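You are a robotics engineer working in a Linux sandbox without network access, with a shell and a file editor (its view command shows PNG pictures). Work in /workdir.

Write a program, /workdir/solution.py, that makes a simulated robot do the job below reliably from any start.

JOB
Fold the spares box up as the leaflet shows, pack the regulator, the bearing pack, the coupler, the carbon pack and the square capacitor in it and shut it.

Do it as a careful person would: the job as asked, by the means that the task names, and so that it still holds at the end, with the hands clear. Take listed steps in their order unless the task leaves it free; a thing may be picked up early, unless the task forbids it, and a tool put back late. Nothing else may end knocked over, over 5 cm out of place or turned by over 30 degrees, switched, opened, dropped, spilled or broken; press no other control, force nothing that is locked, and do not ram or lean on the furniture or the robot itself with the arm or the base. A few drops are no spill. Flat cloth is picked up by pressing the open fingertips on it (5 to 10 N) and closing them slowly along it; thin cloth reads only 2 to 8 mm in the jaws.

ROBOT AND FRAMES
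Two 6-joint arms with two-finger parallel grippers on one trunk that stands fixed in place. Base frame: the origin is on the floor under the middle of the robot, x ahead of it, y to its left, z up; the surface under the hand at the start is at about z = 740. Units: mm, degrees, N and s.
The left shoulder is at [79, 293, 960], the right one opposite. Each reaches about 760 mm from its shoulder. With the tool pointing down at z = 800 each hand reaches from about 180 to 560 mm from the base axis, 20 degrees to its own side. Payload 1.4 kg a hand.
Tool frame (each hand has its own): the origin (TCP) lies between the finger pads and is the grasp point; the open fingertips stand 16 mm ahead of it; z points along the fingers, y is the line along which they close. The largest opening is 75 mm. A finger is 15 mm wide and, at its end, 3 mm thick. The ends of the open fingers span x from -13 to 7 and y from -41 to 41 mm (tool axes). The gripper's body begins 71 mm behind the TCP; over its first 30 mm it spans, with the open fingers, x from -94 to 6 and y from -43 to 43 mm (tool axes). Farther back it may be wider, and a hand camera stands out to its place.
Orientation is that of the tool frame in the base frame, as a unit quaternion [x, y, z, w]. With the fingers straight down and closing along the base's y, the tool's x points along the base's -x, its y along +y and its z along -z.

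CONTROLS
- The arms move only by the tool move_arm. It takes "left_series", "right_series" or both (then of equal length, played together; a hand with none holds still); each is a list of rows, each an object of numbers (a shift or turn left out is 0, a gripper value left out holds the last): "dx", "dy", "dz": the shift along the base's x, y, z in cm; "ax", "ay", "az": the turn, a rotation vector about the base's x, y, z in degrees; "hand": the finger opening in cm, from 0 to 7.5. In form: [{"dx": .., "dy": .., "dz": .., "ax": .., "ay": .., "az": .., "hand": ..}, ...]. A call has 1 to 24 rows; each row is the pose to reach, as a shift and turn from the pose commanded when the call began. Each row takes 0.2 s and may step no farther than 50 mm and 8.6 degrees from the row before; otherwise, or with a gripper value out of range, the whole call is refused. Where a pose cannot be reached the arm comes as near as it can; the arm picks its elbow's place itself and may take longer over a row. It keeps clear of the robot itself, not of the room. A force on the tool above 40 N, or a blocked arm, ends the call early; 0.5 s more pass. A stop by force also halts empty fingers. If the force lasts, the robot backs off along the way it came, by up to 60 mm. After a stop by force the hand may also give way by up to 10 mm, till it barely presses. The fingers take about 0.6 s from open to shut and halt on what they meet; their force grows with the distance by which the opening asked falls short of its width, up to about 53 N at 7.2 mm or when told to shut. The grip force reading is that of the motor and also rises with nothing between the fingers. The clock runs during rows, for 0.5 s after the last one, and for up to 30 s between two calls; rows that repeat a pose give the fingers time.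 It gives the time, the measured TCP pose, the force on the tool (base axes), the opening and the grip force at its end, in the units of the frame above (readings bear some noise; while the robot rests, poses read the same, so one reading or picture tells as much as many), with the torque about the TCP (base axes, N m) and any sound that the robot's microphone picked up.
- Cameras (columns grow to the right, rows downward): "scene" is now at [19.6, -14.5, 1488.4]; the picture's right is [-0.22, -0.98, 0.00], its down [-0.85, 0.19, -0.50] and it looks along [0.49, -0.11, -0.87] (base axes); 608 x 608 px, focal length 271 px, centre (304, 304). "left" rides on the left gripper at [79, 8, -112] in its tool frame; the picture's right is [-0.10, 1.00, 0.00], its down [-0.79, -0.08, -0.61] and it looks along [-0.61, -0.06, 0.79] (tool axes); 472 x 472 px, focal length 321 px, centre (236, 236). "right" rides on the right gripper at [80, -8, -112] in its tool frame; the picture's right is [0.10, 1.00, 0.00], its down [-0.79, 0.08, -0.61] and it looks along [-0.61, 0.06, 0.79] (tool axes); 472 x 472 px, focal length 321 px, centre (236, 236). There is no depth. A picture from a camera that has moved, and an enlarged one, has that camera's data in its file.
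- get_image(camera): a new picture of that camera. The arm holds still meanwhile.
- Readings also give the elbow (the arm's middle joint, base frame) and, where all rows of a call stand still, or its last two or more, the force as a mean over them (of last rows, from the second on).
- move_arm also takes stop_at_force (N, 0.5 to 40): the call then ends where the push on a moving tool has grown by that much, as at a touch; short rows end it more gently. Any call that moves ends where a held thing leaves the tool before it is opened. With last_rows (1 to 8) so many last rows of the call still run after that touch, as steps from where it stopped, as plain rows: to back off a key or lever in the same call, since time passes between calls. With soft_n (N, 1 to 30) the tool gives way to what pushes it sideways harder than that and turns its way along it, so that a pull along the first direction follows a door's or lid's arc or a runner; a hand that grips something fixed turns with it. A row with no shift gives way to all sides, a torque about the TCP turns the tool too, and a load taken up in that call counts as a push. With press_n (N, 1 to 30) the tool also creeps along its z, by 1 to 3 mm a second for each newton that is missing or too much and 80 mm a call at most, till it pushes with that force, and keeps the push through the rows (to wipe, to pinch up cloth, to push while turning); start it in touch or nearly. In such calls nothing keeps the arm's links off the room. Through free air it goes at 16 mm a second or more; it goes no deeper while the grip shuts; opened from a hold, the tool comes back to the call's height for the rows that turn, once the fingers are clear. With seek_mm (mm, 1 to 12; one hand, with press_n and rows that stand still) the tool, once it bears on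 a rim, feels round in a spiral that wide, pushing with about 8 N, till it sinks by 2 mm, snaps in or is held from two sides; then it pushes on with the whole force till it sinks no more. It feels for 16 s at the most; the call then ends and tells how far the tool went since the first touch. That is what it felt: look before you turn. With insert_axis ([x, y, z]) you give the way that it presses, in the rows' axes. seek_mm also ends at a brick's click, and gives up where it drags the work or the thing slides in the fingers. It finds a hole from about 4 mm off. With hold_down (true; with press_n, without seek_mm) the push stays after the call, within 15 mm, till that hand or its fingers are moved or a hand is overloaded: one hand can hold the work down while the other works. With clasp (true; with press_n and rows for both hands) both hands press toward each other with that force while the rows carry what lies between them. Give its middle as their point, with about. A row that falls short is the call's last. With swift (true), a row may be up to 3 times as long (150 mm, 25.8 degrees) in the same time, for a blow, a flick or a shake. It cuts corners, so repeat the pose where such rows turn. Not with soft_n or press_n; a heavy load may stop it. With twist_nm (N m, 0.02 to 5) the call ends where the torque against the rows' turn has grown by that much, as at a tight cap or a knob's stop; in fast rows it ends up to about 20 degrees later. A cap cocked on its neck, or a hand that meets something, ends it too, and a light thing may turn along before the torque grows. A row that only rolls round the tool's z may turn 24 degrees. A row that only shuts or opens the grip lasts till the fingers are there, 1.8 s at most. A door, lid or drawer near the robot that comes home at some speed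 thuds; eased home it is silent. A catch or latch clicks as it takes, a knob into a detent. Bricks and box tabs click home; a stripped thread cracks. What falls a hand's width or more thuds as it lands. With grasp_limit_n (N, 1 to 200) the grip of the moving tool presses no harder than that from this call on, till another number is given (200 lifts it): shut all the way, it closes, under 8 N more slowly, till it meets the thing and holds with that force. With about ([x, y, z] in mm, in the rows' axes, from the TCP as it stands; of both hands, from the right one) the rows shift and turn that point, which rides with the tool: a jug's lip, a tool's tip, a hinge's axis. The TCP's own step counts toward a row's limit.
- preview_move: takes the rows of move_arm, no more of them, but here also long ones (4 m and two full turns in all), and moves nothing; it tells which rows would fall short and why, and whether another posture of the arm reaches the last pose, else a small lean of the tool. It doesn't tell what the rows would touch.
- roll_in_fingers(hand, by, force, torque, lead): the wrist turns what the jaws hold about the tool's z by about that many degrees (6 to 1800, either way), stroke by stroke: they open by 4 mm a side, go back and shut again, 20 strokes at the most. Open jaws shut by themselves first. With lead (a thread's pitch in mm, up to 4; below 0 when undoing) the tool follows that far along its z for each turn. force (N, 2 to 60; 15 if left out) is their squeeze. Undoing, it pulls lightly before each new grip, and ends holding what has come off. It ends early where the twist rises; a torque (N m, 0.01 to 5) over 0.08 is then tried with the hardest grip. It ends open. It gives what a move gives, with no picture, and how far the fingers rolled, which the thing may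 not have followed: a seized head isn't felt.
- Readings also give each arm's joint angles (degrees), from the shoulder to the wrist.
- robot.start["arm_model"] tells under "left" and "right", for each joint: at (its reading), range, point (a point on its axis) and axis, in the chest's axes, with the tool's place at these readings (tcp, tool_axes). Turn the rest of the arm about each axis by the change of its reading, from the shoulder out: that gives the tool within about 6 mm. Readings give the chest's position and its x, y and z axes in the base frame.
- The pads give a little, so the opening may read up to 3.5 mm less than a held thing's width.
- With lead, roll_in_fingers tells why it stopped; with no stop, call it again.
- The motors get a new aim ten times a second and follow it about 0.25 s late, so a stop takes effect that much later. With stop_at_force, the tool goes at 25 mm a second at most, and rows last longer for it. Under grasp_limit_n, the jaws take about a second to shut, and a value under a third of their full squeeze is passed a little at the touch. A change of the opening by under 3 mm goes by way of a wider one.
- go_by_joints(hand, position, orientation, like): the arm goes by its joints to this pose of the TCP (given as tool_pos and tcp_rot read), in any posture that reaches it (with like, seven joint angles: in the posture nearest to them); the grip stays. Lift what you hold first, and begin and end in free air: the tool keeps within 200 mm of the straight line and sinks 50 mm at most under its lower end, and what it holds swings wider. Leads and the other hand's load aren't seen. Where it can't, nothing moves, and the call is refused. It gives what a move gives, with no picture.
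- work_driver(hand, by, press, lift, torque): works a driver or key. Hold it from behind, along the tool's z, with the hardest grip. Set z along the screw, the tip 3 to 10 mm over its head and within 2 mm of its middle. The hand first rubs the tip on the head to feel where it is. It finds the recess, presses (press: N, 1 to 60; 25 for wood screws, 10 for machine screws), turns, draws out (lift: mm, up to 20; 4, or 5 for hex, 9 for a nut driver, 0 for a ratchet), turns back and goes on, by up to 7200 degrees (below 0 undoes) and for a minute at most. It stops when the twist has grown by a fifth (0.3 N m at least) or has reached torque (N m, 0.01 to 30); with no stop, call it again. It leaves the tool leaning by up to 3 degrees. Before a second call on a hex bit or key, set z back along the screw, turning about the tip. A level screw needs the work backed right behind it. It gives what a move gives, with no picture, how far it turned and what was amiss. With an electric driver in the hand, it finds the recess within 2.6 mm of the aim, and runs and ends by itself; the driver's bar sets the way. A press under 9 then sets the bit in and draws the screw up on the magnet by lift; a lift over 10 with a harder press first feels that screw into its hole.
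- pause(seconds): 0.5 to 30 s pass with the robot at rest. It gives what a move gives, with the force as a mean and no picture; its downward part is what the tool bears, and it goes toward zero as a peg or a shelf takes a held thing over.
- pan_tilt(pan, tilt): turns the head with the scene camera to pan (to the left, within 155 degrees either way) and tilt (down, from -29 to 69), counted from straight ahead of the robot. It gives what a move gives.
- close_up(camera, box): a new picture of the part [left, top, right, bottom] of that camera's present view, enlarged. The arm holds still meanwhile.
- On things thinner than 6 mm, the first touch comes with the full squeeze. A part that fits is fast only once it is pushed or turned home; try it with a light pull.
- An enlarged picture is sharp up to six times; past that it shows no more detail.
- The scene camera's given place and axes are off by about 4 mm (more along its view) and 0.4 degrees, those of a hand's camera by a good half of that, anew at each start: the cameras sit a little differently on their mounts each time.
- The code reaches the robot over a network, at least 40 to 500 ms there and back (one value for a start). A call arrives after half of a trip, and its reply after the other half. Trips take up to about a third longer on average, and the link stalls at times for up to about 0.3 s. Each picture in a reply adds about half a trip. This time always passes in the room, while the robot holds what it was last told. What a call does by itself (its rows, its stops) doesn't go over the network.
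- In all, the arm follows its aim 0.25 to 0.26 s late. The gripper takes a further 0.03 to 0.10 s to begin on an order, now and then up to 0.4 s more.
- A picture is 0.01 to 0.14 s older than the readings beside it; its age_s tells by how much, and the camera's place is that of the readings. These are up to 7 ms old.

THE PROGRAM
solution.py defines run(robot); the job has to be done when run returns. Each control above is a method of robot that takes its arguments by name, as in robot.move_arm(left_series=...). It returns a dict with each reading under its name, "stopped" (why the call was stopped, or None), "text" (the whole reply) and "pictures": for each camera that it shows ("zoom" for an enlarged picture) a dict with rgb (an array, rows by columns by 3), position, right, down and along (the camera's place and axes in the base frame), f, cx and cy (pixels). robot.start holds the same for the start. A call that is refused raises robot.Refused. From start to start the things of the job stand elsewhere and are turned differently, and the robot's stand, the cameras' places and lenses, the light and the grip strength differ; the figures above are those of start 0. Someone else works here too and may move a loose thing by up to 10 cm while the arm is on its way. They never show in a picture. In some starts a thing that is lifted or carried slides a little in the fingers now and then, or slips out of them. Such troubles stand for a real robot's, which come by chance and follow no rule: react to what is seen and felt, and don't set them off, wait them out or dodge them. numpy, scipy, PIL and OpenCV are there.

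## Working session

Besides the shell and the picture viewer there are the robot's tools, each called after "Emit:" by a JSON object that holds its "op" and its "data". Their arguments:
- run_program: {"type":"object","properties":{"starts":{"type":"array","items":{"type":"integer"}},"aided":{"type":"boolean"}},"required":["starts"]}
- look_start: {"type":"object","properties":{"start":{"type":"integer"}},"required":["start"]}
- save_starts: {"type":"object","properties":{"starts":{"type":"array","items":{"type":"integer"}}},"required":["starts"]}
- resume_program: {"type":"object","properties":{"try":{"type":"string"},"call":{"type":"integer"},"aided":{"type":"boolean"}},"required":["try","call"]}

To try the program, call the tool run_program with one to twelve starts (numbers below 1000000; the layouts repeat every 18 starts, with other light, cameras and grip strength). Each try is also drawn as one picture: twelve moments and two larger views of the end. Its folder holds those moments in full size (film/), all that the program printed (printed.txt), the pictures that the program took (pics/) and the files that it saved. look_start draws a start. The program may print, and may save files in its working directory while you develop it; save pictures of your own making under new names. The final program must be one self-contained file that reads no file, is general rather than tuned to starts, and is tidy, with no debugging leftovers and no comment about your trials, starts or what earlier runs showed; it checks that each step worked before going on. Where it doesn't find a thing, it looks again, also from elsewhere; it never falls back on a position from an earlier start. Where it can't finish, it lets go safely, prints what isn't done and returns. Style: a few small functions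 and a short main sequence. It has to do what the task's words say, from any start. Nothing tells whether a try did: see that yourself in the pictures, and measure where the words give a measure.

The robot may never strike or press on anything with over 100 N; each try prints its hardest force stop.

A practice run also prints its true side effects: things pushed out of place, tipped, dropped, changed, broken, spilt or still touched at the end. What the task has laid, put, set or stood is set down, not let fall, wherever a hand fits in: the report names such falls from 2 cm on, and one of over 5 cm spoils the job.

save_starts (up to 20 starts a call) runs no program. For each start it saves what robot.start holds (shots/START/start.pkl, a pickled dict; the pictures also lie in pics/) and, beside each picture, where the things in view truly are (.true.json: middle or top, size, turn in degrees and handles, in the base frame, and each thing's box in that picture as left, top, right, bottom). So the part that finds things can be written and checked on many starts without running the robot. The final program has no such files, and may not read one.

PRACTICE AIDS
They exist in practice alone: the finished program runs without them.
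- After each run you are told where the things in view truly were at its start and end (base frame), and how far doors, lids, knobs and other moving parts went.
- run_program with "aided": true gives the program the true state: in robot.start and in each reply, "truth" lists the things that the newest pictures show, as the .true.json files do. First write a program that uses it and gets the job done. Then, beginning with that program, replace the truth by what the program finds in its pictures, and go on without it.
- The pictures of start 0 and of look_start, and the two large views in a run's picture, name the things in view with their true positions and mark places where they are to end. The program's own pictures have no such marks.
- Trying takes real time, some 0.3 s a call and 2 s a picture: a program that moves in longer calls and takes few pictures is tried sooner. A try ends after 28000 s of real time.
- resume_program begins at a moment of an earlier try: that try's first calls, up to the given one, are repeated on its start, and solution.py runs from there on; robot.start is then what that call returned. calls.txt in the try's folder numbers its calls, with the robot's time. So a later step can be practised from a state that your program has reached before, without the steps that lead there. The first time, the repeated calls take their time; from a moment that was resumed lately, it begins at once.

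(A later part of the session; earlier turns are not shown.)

```bash
cd /workdir && python3 tools/sum.py 098 | cut -c1-900; ls; ls tools; wc -l src/*.py
```

```text
## 098_start56  49clear:c , 66clear:r J, 80clear:cp , 96clear:bp , 113raise:ls 22,39,64,84, 205raise:rs W~,20>~,36,54,81, 325push:lbe 86, 342push:rfe 92, 359push:lfe >W~,W~,W~,W~,>W!A!~,W~,W~,W~,88>, 527push:rbe , 527clear:cp , 542clear:c , 559clear:bp , 579clear:sc ,>>>>, 648bow:fw 26>, 676snap:wt 1W~,1W~,1W~,1W~,1>W!A!~,1W~,1W~,1W~,1W~,1>W!A!~,1W~,1W~,1W~,1W~,1>W!A!~, END fold_front FINAL bw:0 fw:24 iw:-0 lbe:84 lfe:86 llw:0 ls:83 l:-0 lf:-0 rbe:87 rfe:91 rlw:0 rs:81 wt:0 
## 098_start57  48clear:c , 64clear:r , 81raise:ls 19,38,68,85, 172raise:rs 16>,22,32,57,80,84, 327push:rfe 91, 347push:lfe 89, 366push:lbe 85>, 395push:rbe 1, 395clear:c , 413clear:sc , 430clear:r , 447clear:cp >>>~, 486bow:fw 27>>, 524snap:wt 58>>>, 590raise:fw 46~, 622roll:wt 80~cc, 692bow:bw 28>, 716grab:lf 44, 744grab:rlw 44>>, 795grab:llw 44>, 839squee:lf 75>~, 873squee:rlw 88>~,98, 928squee:llw 44,86,98>, 1005pack:r >, 1025pack:bp >, 1046pack:c >, 1067pack:cp >,>, 1106pack:sc >>, 1127shut:l 94>>~, FINAL bw:88 fw:90 iw:99 lbe:89 lfe:90 llw:98 ls:90 l:93 lf:86 rbe:89 rfe:90 rlw:97 rs:90 wt:80 
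## 098_start58  50clear:bp , 67clear:sc , 83clear:r J,, 116raise:rs 14,33,53,80,84, 229raise:ls 16,20,31,56,82, 351push:lbe 87>, 381push:lfe 84>, 411push:rfe 85>, 439push:rbe 90>>, 477bow:fw 25>, 500snap:wt 68>, 546raise:fw 37, 573roll:wt 83cc, 641bow:bw 27>, 668grab:lf 45, 695grab:rlw 44>, 732grab:llw 44>~, 767squee:lf 72>~,76~, 827squee:rlw 34~,68~,94~, 895squee:llw 90~,98>~, 953pack:r >~, 974pack:bp >~, 995pack:c >~, 1015pack:cp >~, 1035pack:sc >>~, 1056shut:l 94>~, FINAL bw:88 fw:89 iw:91 lbe:90 lfe:90 llw:98 ls:90 l:95 lf:85 rbe:89 rfe:90 rlw:94 rs:89 wt:88 
## 098_start59  49clear:bp , 65clear:r , 82clear:cp , 98raise:ls 25,39,64,85, 189raise:rs 21,46,80, 258push:lfe 87>>, 300push:lbe 88, 321push:rfe 87>, 349push:rbe 91>>>~, 401bow:fw 26>, 425snap:wt 66, 455raise:fw 41~, 485roll:wt 79cc, 537bow:bw 26, 552grab:lf 43, 584grab:rlw 44>>~, 632grab:llw 44>, 671squee:lf 74>, 704squee:rlw 90>,99, 764squee:llw 88,100>, 824pack:r >, 845pack:bp >, 866pack:c >, 885pack:cp >, 905pack:sc >>, 926shut:l 95~, FINAL bw:88 fw:90 iw:98 lbe:89 lfe:90 llw:99 ls:90 l:95 lf:85 rbe:89 rfe:90 rlw:98 rs:90 wt:81 
## 098_start61  48clear:cp , 65clear:sc , 83clear:c , 103clear:bp , 119raise:rs 18,39,68,83, 211raise:ls 18,40,40,36,36,12,12,12,12,12, 449clear:sc >, 476raise:ls 12,12, 512clear:sc >>!A!, 544raise:ls 12, 553clear:sc >, 590raise:ls 12,12, 656clear:sc >, 684raise:ls 12, 723clear:sc >, 750raise:ls 12, 789clear:sc >N, 794raise:ls 12, 833clear:sc >N, 838raise:ls 12, 877clear:sc >N, 882raise:ls 12, 921clear:sc >N, 926raise:ls 12, 965clear:sc >N, 970raise:ls 12, 1009clear:sc >N, 1014raise:ls 12, 1053clear:sc >N, 1058raise:ls 12, 1097clear:sc >>N!A!, 1106raise:ls 12, 1145clear:sc >N, 1150raise:ls 12, 1189clear:sc >N, 1194raise:ls 12, 1233clear:sc >N, 1238raise:ls 12, 1277clear:sc >N, 1282raise:ls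 12, 1321clear:sc >N, 1326raise:ls 12, 1365clear:sc >N, 1370raise:ls 12, 1409clear:sc >N, 1414raise:ls 12, 1453clear:sc >N, 1458raise:ls 12, 1497clear:sc >N, 1502raise:ls 12, 1541clear:sc >N, 1546raise:
## 098_start62  50clear:bp J,, 81clear:r , 97raise:ls 8,28,39,67,82, 218raise:rs 15>,18,18,17,33,57,82, 385push:lbe 88>, 414push:rfe 85>, 442push:lfe 85>, 473push:rbe , 473clear:c , 490clear:r , 506clear:sc , 523clear:cp ,>>, 571bow:fw 26, 584snap:wt 64>, 625raise:fw 20,43, 694roll:wt 82cc, 752bow:bw 29, 769grab:lf 44, 797grab:llw 45>, 837grab:rlw 45>~, 879squee:lf 64~, 901squee:rlw 86~,98~, 949squee:llw 53,41,91,99>, 1057pack:r >~, 1078pack:bp >, 1099pack:c >, 1120pack:cp >, 1141pack:sc >>~, 1163shut:l 95>~, FINAL bw:88 fw:89 iw:94 lbe:89 lfe:90 llw:98 ls:90 l:95 lf:85 rbe:90 rfe:90 rlw:98 rs:90 wt:85 
## 098_start66  END survey FINAL bw:-0 fw:-0 iw:0 lbe:0 llw:0 l:0 lf:0 rbe:0 rfe:-0 rlw:0 rs:0 wt:-0 
## 098_start69  50clear:c , 67clear:bp , 84clear:cp M,, 116raise:rs 1,22,47,79,86, 245raise:ls 16>,35,60,80,81, 374push:lbe 90>, 404push:lfe 89>>, 446push:rfe 85>, 474push:rbe 91>>, 512bow:fw 26>, 535snap:wt 65>, 584raise:fw 45, 617roll:wt 82cc, 680bow:bw 27>, 707grab:rlw 44, 738grab:lf 45, 766grab:llw 45>>, 818squee:lf 73>, 852squee:rlw 68>,96, 910squee:llw 92>,99>, 980pack:r >U,>U,>M,>U,>U,>J,>,>, 1099pack:bp >, 1119pack:c >, 1140pack:cp >, 1160pack:sc >,>M,>>, 1212shut:l 93>~, FINAL bw:89 fw:89 iw:96 lbe:90 lfe:90 llw:99 ls:91 l:93 lf:87 rbe:90 rfe:90 rlw:95 rs:90 wt:83 
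## 098_start81  49clear:c , 66clear:bp , 82raise:ls 20,36,61>~,83>, 208raise:rs 20>,33,63,82, 317push:rfe 94, 335push:lbe 87, 352push:lfe 87>, 381push:rbe 87>, 413bow:fw 26~, 426snap:wt 62>, 466raise:fw 44, 496roll:wt 81cc, 559bow:bw 27>, 587grab:lf 46, 613grab:llw 45>, 653grab:rlw , 653clear:bp , 669clear:c , 692clear:cp >>, 731squee:lf 72>, 768squee:rlw 94>, 801squee:llw 87,98>, 856pack:r >,>, 898pack:bp >, 918pack:c >~, 941pack:cp >J~,>J~,>J~,>J~,>R~,>~,>>>RJ!A!~,>M~,>~,>~,>~,>~,>~,>~,>>!A!~,>~,>~,>~,>~,>~,>~,>~,>>!A!~, END pack_parts FINAL bw:24 fw:89 iw:92 lbe:86 lfe:90 llw:98 ls:90 l:-2 lf:71 rbe:86 rfe:90 rlw:94 rs:90 wt:88 
## 098_start83  49clear:r , 68clear:cp , 88raise:rs 17,38,67,79,83, 213raise:ls 16>,30,34,61,79,84, 364push:lbe 88, 383push:rfe 90, 403push:rbe 88>~, 433push:lfe 90, 452bow:fw 28>, 477snap:wt 63~, 509raise:fw 45~, 542roll:wt 85cc, 595bow:bw 29>, 622grab:lf 44, 647grab:llw 45>>, 698grab:rlw 44>>, 748squee:lf 70>>, 793squee:rlw 35>,68,95, 872squee:llw 70>,95>, 943pack:r >, 965pack:bp >, 987pack:c >,>, 1025pack:cp >, 1046pack:sc >>, 1067shut:l 94>~, FINAL bw:88 fw:89 iw:93 lbe:90 lfe:90 llw:94 ls:90 l:95 lf:85 rbe:89 rfe:90 rlw:93 rs:90 wt:86 
## 098_start86  49clear:sc , 65clear:bp , 81clear:r , 98raise:ls 19,36,61,82, 190raise:rs 20>,36,61,82, 292push:rfe 87>, 320push:lbe 85, 339push:lfe 83, 359push:rbe , 359clear:sc , 376clear:r , 393clear:cp >>>~, 434bow:fw 20>, 459snap:wt 62>, 502raise:fw 39, 533roll:wt 84cc, 584bow:bw 28>, 611grab:lf 44, 638grab:llw 43>>, 692grab:rlw 43>, 734squee:lf 64~,77~, 783squee:rlw 90>,97, 840squee:llw 92>>~, 886pack:r >~, 906pack:bp >J~,>,>,>,>,>F,>, 1021pack:c >U,>U,>, 1078pack:cp >J,>J,>J,>J,>J,>J,>J,>>>J!A!,>U,>U,>U,>U,>U,>U,>U,>>>>U!A!,>U,>U,>U,>U,>U,>U,>U,>>U!A!, END pack_parts FINAL bw:24 fw:89 iw:95 lbe:84 lfe:90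 llw:92 ls:89 l:-2 lf:77 rbe:82 rfe:90 rlw:96 rs:89 wt:84 
## 098_start89  48clear:sc , 64clear:bp , 80clear:c , 97raise:rs 18,34,64,82, 190raise:ls 22,30,54,80, 283push:lbe 85, 302push:lfe 84>, 332push:rfe 93, 350push:rbe 91>, 378bow:fw 28>, 405snap:wt 65, 436raise:fw 32, 469roll:wt 82cc, 533bow:bw 27, 550grab:lf 44, 578grab:rlw 44>, 618grab:llw 44>, 659squee:lf 71, 681squee:rlw 88>,96, 739squee:llw 89,97>, 795pack:r >,>, 837pack:bp >, 858pack:c >, 878pack:cp >,>, 917pack:sc >>, 938shut:l 95>~, FINAL bw:88 fw:89 iw:96 lbe:89 lfe:90 llw:96 ls:90 l:95 lf:85 rbe:89 rfe:90 rlw:95 rs:90 wt:83 
b.sh
pics
runs
shots
solution.py
src
start0
tools
view
__pycache__
b.py
cal.py
chk.py
d.sh
dev_094.py
dev_098.py
dry.py
ed.py
end.py
err.py
flatfit.py
force.py
fric.py
g.sh
h.py
j.py
jj.py
kin0.py
l.py
lay.py
map.py
mkset.py
off.py
p.py
picks.py
pin.py
prod.py
prod_093.py
pset.py
ptest.py
r.sh
reg.py
replay.py
replay_extra.py
rm.py
rooms.pkl
rtest.py
s.py
set_086_start18.pkl
set_086_start19.pkl
set_086_start20.pkl
set_086_start21.pkl
set_086_start23.pkl
set_086_start30.pkl
set_091_start22.pkl
set_091_start24.pkl
set_091_start25.pkl
set_091_start26.pkl
set_091_start27.pkl
set_091_start28.pkl
set_091_start29.pkl
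set_091_start31.pkl
set_091_start32.pkl
set_091_start33.pkl
set_091_start34.pkl
set_091_start35.pkl
sq.py
src_094
stest.py
sum.py
sv.py
t.py
tips.py
top.py
top2.py
u.py
v.py
w.py
   104 src/box.py
    76 src/dev.py
    11 src/e.py
   193 src/fold.py
    82 src/k.py
   126 src/lid.py
   123 src/main.py
   196 src/pack.py
   180 src/plan.py
    89 src/push.py
   181 src/rig.py
   234 src/see.py
   244 src/survey.py
   264 src/swing.py
  2103 total
```

```bash
cd /workdir && cat src/k.py src/box.py src/rig.py
```

```text
import re
from collections import namedtuple
from contextlib import contextmanager, suppress
from functools import partial
from itertools import product

import cv2
import numpy as np
from scipy.sparse.csgraph import dijkstra
from scipy.spatial.distance import cdist
from scipy.spatial.transform import Rotation

HANDS = ("left", "right")
X, Y, Z = np.eye(3)
CROSS = np.cross(np.eye(3)[:, None], np.eye(3))
TABLE = 740.0
PLATE, CHEST, TRUNK = np.array([[(-70, -y, z), (x, y, 893)] for x, y, z in ((156, 410, 880), (156, 410, 780), (70, 70, 0))])
BASE = {"left": np.array([60.0, 300, 960]), "right": np.array([60.0, -300, 960])}
Q_LOW, Q_HIGH = np.array([-148, -88, -88, -88, -88, -118]), np.array([148, 118, 85, 88, 88, 118])
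LINKS = np.array([[20, 0, 0], [0, 0, 264], [245, 0, 60], [74, 0, 0], [0, 0, 0], [182.3, 0, -44]])
AXES = np.array([Z, Y, Y, Y, -Z, X])
FLANGE = np.array([[0, 0, 1], [0, 1, 0], [-1, 0, 0.0]])


def unit(v):
    return v / np.linalg.norm(v, axis=-1, keepdims=True)


def rot(axis, degrees):
    """Rotation matrices about one axis, for one angle or an array of them."""
    k, t = axis @ CROSS, np.radians(degrees)[..., None, None]
    return np.eye(3) + np.sin(t) * k + (1 - np.cos(t)) * (k @ k)


def polar(radius, degrees):
    return radius * rot(Z, degrees)[..., :2, 0]


def heading(v):
    return np.degrees(np.arctan2(v[..., 1], v[..., 0]))


def best(found):
    return max(found, key=lambda one: one.score)


def rotvec(R):
    return Rotation.from_matrix(R).as_rotvec(degrees=True)


def turn(v):
    return Rotation.from_rotvec(v, degrees=True).as_matrix()


def forward(side, q):
    """Fingertip position, tool axes, joint points and joint axes for joint angles (..., 6)."""
    p, R = np.broadcast_to(BASE[side], q.shape[:-1] + (3,)), np.eye(3)
    points, axes = [], []
    for i in range(6):
        R = R @ rot(AXES[i], q[..., i])
        points.append(p)
        axes.append(R @ AXES[i])
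        p = p + R @ LINKS[i]
    return p, R @ FLANGE, np.stack(points, -2), np.stack(axes, -2)


def inverse(side, p, R):
    """Joint angles for fingertip poses, and how many degrees they stay inside the limits."""
    R = R @ FLANGE.T
    w = p - R @ LINKS[5] - BASE[side]
    pan = np.degrees(np.arctan2(w[..., 1], w[..., 0]))
    M = rot(Z, -pan) @ R
    pitch = np.arctan2(-M[..., 2, 0], M[..., 0, 0])
    a = np.hypot(w[..., 0], w[..., 1]) - LINKS[0, 0] - LINKS[3, 0] * np.cos(pitch)
    b = w[..., 2] + LINKS[3, 0] * np.sin(pitch)
    upper, fore, span = LINKS[1, 2], np.linalg.norm(LINKS[2]), np.hypot(a, b)
    bend = np.arccos(np.clip((span**2 - upper**2 - fore**2) / (2 * upper * fore), -1, 1))
    shoulder = np.arctan2(a, b) - np.arctan2(fore * np.sin(bend), upper + fore * np.cos(bend))
    elbow = bend - np.arctan2(LINKS[2, 0], LINKS[2, 2])
    q = np.degrees(np.stack([np.radians(pan), shoulder, elbow, pitch - shoulder - elbow,
                             -np.arcsin(np.clip(M[..., 1, 0], -1, 1)), np.arctan2(-M[..., 1, 2], M[..., 1, 1])], -1))
    return q, np.minimum(np.minimum(q - Q_LOW, Q_HIGH - q).min(-1), (upper + fore - span - 5) / 2)


def span(x0, x1, y0, y1):
    return [(x0, y0), (x1, y0), (x1, y1), (x0, y1)]


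def both_halves(half):
    return half + [(-x, y) for x, y in half[::-1]]


# The flat blank, x to its right side and y to the lid: panel, parent, way out of the parent, crease, outline.
CARD = 3.0
PANELS = {
    "floor": (None, Y, 0, span(-91.5, 91.5, -81.5, 81.5)),
    "front wall": ("floor", -Y, 81.5, span(-92.5, 92.5, -129.6, -81.5)),
    "wall top": ("front wall", -Y, 129.6, span(-89.3, 89.3, -136.2, -129.6)),
    "inner wall": ("wall top", -Y, 136.2,
                   both_halves([(32, -183), (35, -186), (66, -186), (69, -183), (86, -183), (89, -136.2)])),
    "back wall": ("floor", Y, 81.5, span(-92.5, 92.5, 81.5, 129.6)),
    "lid": ("back wall", Y, 129.6, span(-86.5, 86.5, 129.6, 282.6)),
    "lid flap": ("lid", Y, 282.6, both_halves([(83, 282.6), (71, 324)])),
}
for _hand, _x in (("right", 1), ("left", -1)):
    for _name, _parent, _out, _crease, _outline in (
            ("side", "floor", X * _x, 91.5, span(91.5, 139.8, -78.2, 78.2)),
            ("front ear", _hand + " side", -Y, 78.2,
             [(95.3, -138.7), (128.5, -138.7), (138, -118), (138, -78.2), (95, -78.2)]),
            ("back ear", _hand + " side", Y, 78.2, [(95, 78.2), (138, 78.2), (138, 114), (128, 134), (95, 134)]),
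            ("lid wing", "lid", X * _x, 86.5, [(86.5, 136), (95, 138), (102.5, 143), (110, 150.5), (119, 163.5),
                                               (127.4, 180), (127.4, 261.5), (86.5, 278)])):
        PANELS[f"{_hand} {_name}"] = (_parent, _out, _crease, [(x * _x, y) for x, y in _outline[::_x]])
NAMES = list(PANELS)
SIDES, EARS, WINGS = ([name for name in NAMES if kind in name] for kind in ("side", "ear", "wing"))
TRAY = [name for name in NAMES if "lid" not in name]
FRONT = {"front wall": 90, "wall top": 81, "inner wall": 98, **{name: 90 for name in SIDES + EARS if "back" not in name}}
SLOTS = [span(32, 68.5, -78.2, -73), span(-68.5, -32, -78.2, -73)]

# The estimated state: the box's place and turn, its crease angles, how far each shoulder and the head's camera
# are shifted and turned, and how far each joint is from its reading.
PLACE = [0, 1, 2]
ANGLE = {name: 2 + i for i, name in enumerate(NAMES) if i}
BOX = PLACE + list(ANGLE.values())
MOUNT = {name: list(range(17 + 6 * i, 23 + 6 * i)) for i, name in enumerate(HANDS + ("scene",))}
ERROR = {side: list(range(35 + 6 * i, 41 + 6 * i)) for i, side in enumerate(HANDS)}
FIRST_STATE = np.r_[np.zeros(17), [0, 0, 0, 0, -0.9, 0] * 2, np.zeros(6), [0, 0.5, 0.3, 0, 0, 0] * 2]
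FIRST_DOUBT = np.r_[6, 6, 2, np.full(14, 0.1), [10, 4, 2.5, 0.3, 0.3, 0.1] * 2, 3, 3, 4, 0.3, 0.3, 0.3, [0.4, 0.4, 0.4, 2.2, 1.8, 2] * 2]
FINE = np.r_[2, 2, 0.6, np.full(14, 2.5), np.full(18, 99), [99, 99, 99, 0.4, 0.4, 0.6] * 2]


def panel_frames(state):
    """For each panel the turn and shift that take its flat coordinates into the room."""
    frames = {"floor": (rot(Z, state[2]), np.array([state[0], state[1], TABLE + CARD / 2]))}
    for name in NAMES[1:]:
        parent, out, crease, _ = PANELS[name]
        R, t = frames[parent]
        fold = rot(CROSS[2] @ out, state[ANGLE[name]])
        frames[name] = R @ fold, t + R @ (out - fold @ out) * crease
    return frames


def outline_points(outline, step):
    """Points along a polygon and their outward normals."""
    corners = np.c_[np.array(outline, float), np.zeros(len(outline))]
    for a, b in zip(corners, np.roll(corners, -1, 0)):
        n = int(np.linalg.norm(b - a) / step)
        for k in range(n):
            yield a + (b - a) * (k + 0.5) / n, unit(np.cross(b - a, Z))


def draw_blank():
    """A map of the flat blank at 2 cells a mm that holds each panel's number, and -1 beside the card."""
    cells = np.full((1400, 1400), -1, np.int32)
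    for i, outline in [(i, PANELS[name][3]) for i, name in enumerate(NAMES)] + [(-1, slot) for slot in SLOTS]:
        cv2.fillPoly(cells, [np.round(np.array(outline) * 2 + 700).astype(np.int32)], i)
    return cells


BLANK = draw_blank()


def panel_at(flat):
    cell = np.clip(np.round(flat[..., :2] * 2 + 700), 0, 1399).astype(int)
    return BLANK[cell[..., 1], cell[..., 0]]


RIM = [(i, p, n) for i, name in enumerate(NAMES) for p, n in outline_points(PANELS[name][3], 4.5)]
RIM += [(0, p, -n) for slot in SLOTS for p, n in outline_points(slot, 4.5)]
RIM_PANEL, RIM_POINT, RIM_NORMAL = map(np.array, zip(*RIM))
RIM_CUT = panel_at(RIM_POINT + 1.2 * RIM_NORMAL) < 0


def on_panels(state, panel, flat):
    R, t = map(np.array, zip(*panel_frames(state).values()))
    return np.einsum("nij,nj->ni", R[panel], flat) + t[panel]


def card_hits(state, eye, points):
    """For each panel, the share of the way from the eye to each point at which the sight line meets it."""
    hits = []
    for i, (R, t) in enumerate(panel_frames(state).values()):
        start, way = (eye - t) @ R, (points - eye) @ R
        share = -start[2] / (way[:, 2] + 1e-9)
        hits.append(np.where((share > 0) & (panel_at(start + way * share[:, None]) == i), share, np.inf))
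    return np.array(hits)


Step = namedtuple("Step", "tip axes width force", defaults=(np.zeros(3),))
STIFFNESS = np.radians([80, 80, 80, 10, 10, 10]) * 1000
BACKLASH = np.array([0.18, 0.1, 0, 0.11, 0.1, 0.08])


class Trouble(Exception):
    """A step did not work."""


def other(side):
    return HANDS[side == "left"]


def joint_load(side, q, force):
    """How far the soft joints must be aimed past their place for a force at the fingertips, and the share of it that they manage."""
    tip, _, points, axes = forward(side, q)
    levers = np.cross(axes, tip[..., None, :] - points)
    load = (levers * force[..., None, :]).sum(-1) / STIFFNESS
    share = 105 / np.maximum(105, np.linalg.norm((np.radians(load)[..., None] * levers).sum(-2), axis=-1))
    return load * share[..., None], share


def drag(q, way):
    """How far the joints trail their aims, for the way that each has last turned."""
    reach = np.hypot(*(forward("left", q)[2][4] - BASE["left"])[:2])
    return way * (0.35, 0.1 + reach / 275, 1.04, 1.35, 1, 0.83) + (0, -0.2, -0.3, 0.25, 0, 0)


class Arm:
    """What one arm reads and what it was last told."""

    def __init__(self, side, reply):
        self.side, self.way, self.camera_shift, self.unsure = side, np.zeros(6), np.zeros(3), False
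        self.read(reply)
        self.width = self.jaws = min(75, self.opening)
        self.relax()

    def read(self, reply):
        self.axes = Rotation.from_quat(reply[self.side + "_tcp_rot"]).as_matrix()
        self.tcp = np.array(reply[self.side + "_tool_pos"])
        motors = inverse(self.side, self.tcp + 16 * self.axes[:, 2], self.axes)[0]
        self.q = self.expected = motors + self.play(motors)
        self.opening, self.grip = reply[self.side + "_width"], reply[self.side + "_gripper_force"]
        self.force, self.moment = np.array(reply[self.side + "_ft_force"]), np.array(reply[self.side + "_moment"])

    def play(self, q):
        """How far the links hang and trail behind their motors."""
        return 0.85 * np.cos(np.radians(q[1:4].sum())) * np.eye(6)[3] - BACKLASH * self.way

    def relax(self):
        self.goal, self.load, self.told, self.aim = self.q, np.zeros(6), self.q, (self.tcp, self.axes)

    def aims(self, goal, load, width, count):
        """Joint aims and openings on the way to a goal, each set ahead by the friction and the load."""
        for share in np.arange(1, count + 1) / count:
            q = self.goal + (goal - self.goal) * share
            self.way, self.expected = np.clip(self.way + (q - self.expected) / 0.15, -1, 1), q
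            told = q - self.play(q) + drag(q, self.way) + self.load + (load - self.load) * share
            yield np.clip(told, Q_LOW + 0.5, Q_HIGH - 0.5), self.width + (width - self.width) * share
        self.goal, self.load, self.width = goal, load, width

    def bridged(self, aims):
        """The aims, with more put in where a row would be too long."""
        return [(q, width) for start, (end, width) in zip([self.told] + [q for q, _ in aims], aims)
                for q in np.linspace(start, end, rows_between(self.side, start, end, 44, 8) + 1)[1:]]

    def rows(self, aims):
        """Rows for move_arm."""
        rows, (start, start_axes) = [], self.aim
        for self.told, width in aims:
            tip, axes = forward(self.side, self.told)[:2]
            self.aim = tip - 16 * axes[:, 2], axes
            self.jaws = np.clip(width, 0, 75) if abs(width - self.jaws) > 3.1 or width >= 75 else self.jaws
            values = *(self.aim[0] - start) / 10, *rotvec(axes @ start_axes.T), self.jaws / 10
            rows.append(dict(zip(("dx", "dy", "dz", "ax", "ay", "az", "hand"), map(float, values))))
        return rows


def rows_between(side, a, b, mm, degrees):
    tip, axes = forward(side, np.array([a, b]))[:2]
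    angle = max(np.linalg.norm(rotvec(axes[1] @ axes[0].T)), np.abs(a - b).max())
    return int(max(np.linalg.norm(tip[1] - tip[0]) / mm, angle / degrees)) + 1


def true_pose(state, side, q):
    tip, axes = forward(side, q + state[ERROR[side]])[:2]
    shift, R = state[MOUNT[side][:3]], turn(state[MOUNT[side][3:]])
    return R @ (tip - BASE[side]) + BASE[side] + shift, R @ axes


def readings_for(state, side, step):
    shift, R = state[MOUNT[side][:3]], turn(state[MOUNT[side][3:]])
    return inverse(side, R.T @ (step.tip - BASE[side] - shift) + BASE[side], R.T @ step.axes)[0] - state[ERROR[side]]


class Rig:
    """The robot, and what is known of it and of the box."""

    def __init__(self, robot):
        self.robot = robot
        self.arms = {side: Arm(side, robot.start) for side in HANDS}
        self.state, self.spread = FIRST_STATE.copy(), np.diag(FIRST_DOUBT**2)
        self.room, self.packed, self.clicks, self.setbacks = None, [], 0, 0

    def doubt(self, index, by):
        self.spread[index, index] += np.square(by)

    def joints(self, side):
        return inverse(side, *self.tool(side)[:2])[0]

    def tool(self, side):
        return Step(*true_pose(self.state, side, self.arms[side].q), self.arms[side].opening)

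    def read(self, reply):
        self.clicks += str(reply.get("heard")).count("click")
        for arm in self.arms.values():
            arm.read(reply)

    def send(self, side, aims, grip):
        """Play joint aims. If the robot halts for slipping card, a tap on the table or the resting arm, both take up their aims again."""
        arm, mate = self.arms[side], self.arms[other(side)]
        while aims:
            aims, held = arm.bridged(aims), [(mate.told, mate.width)]
            reply = self.robot.move_arm(**{side + "_series": arm.rows(aims[:24])}, grasp_limit_n=grip)
            self.read(reply)
            stop = reply["stopped"] or ""
            tip, axes, width, _ = self.tool(side)
            tapped = f"({side} hand): the force" in stop and tip[2] - abs(axes[2, 1]) * width / 2 < TABLE + 14
            if tapped or "left the tool" in stop or f"({mate.side} hand): the arm was blocked" in stop:
                note(self, "SLACK " + stop[17:50])
                for each in (arm, mate):
                    each.told, each.aim = each.q, (each.tcp, each.axes)
                self.send(mate.side, held, 200)
            elif stop or "out of reach" in reply["text"]:
                self.recover(side, bool(stop))
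                raise Trouble(f"the {side} arm was stopped: {stop or reply['text'].split('as the arm can')[1][:100]}")
            aims = aims[int(re.search(r"row (\d+)|$", stop)[1] or 24):]
        if arm.unsure:
            self.recover(side, False)

    def recover(self, side, slack):
        """Find out what the arms are told after a call that ended early."""
        arm = self.arms[side]
        arm.unsure = not slack
        if slack:
            self.arms[other(side)].relax()
        for shift in () if slack else (10 * Z, 20 * unit(BASE[side] * Y), 20 * X, -10 * Z, 30 * Z):
            with suppress(self.robot.Refused):
                self.read(self.robot.go_by_joints(hand=side, position=(arm.tcp + shift).tolist(),
                                                  orientation=Rotation.from_matrix(arm.axes).as_quat().tolist()))
                arm.unsure = False
                break
        arm.relax()

    def move(self, side, steps, pace=30, grip=200, rest=0):
        """Take a hand through the steps at so many mm a row."""
        arm, aims = self.arms[side], []
        for step in steps:
            goal = readings_for(self.state, side, step)
            load = joint_load(side, goal + self.state[ERROR[side]], step.force)[0]
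            count = rows_between(side, arm.goal + arm.load / 3, goal + load / 3, pace, min(7, pace / 2))
            aims += arm.aims(goal, load, step.width, count)
        self.send(side, aims + aims[-1:] * rest, grip)

    def guide(self, side, steps, most, lift):
        """Take a hand through the steps against a load, pushing harder or less as it lags or leads."""
        force = steps[0].force
        for step in steps:
            for _ in range(3):
                force = np.minimum(force, (most, most, lift))
                force *= min(1, most / (np.linalg.norm(force) + 1e-9))
                self.move(side, [step._replace(force=force)], 10)
                tip, _, points, axes = forward(side, self.joints(side))
                levers, miss = np.cross(axes, tip - points), step.tip - tip
                force = force + np.linalg.solve(levers.T @ (levers / np.degrees(STIFFNESS)[:, None]), miss)
                if np.linalg.norm(miss) < 2.5:
                    break
        tell(self, "guide", side)
        return force
```

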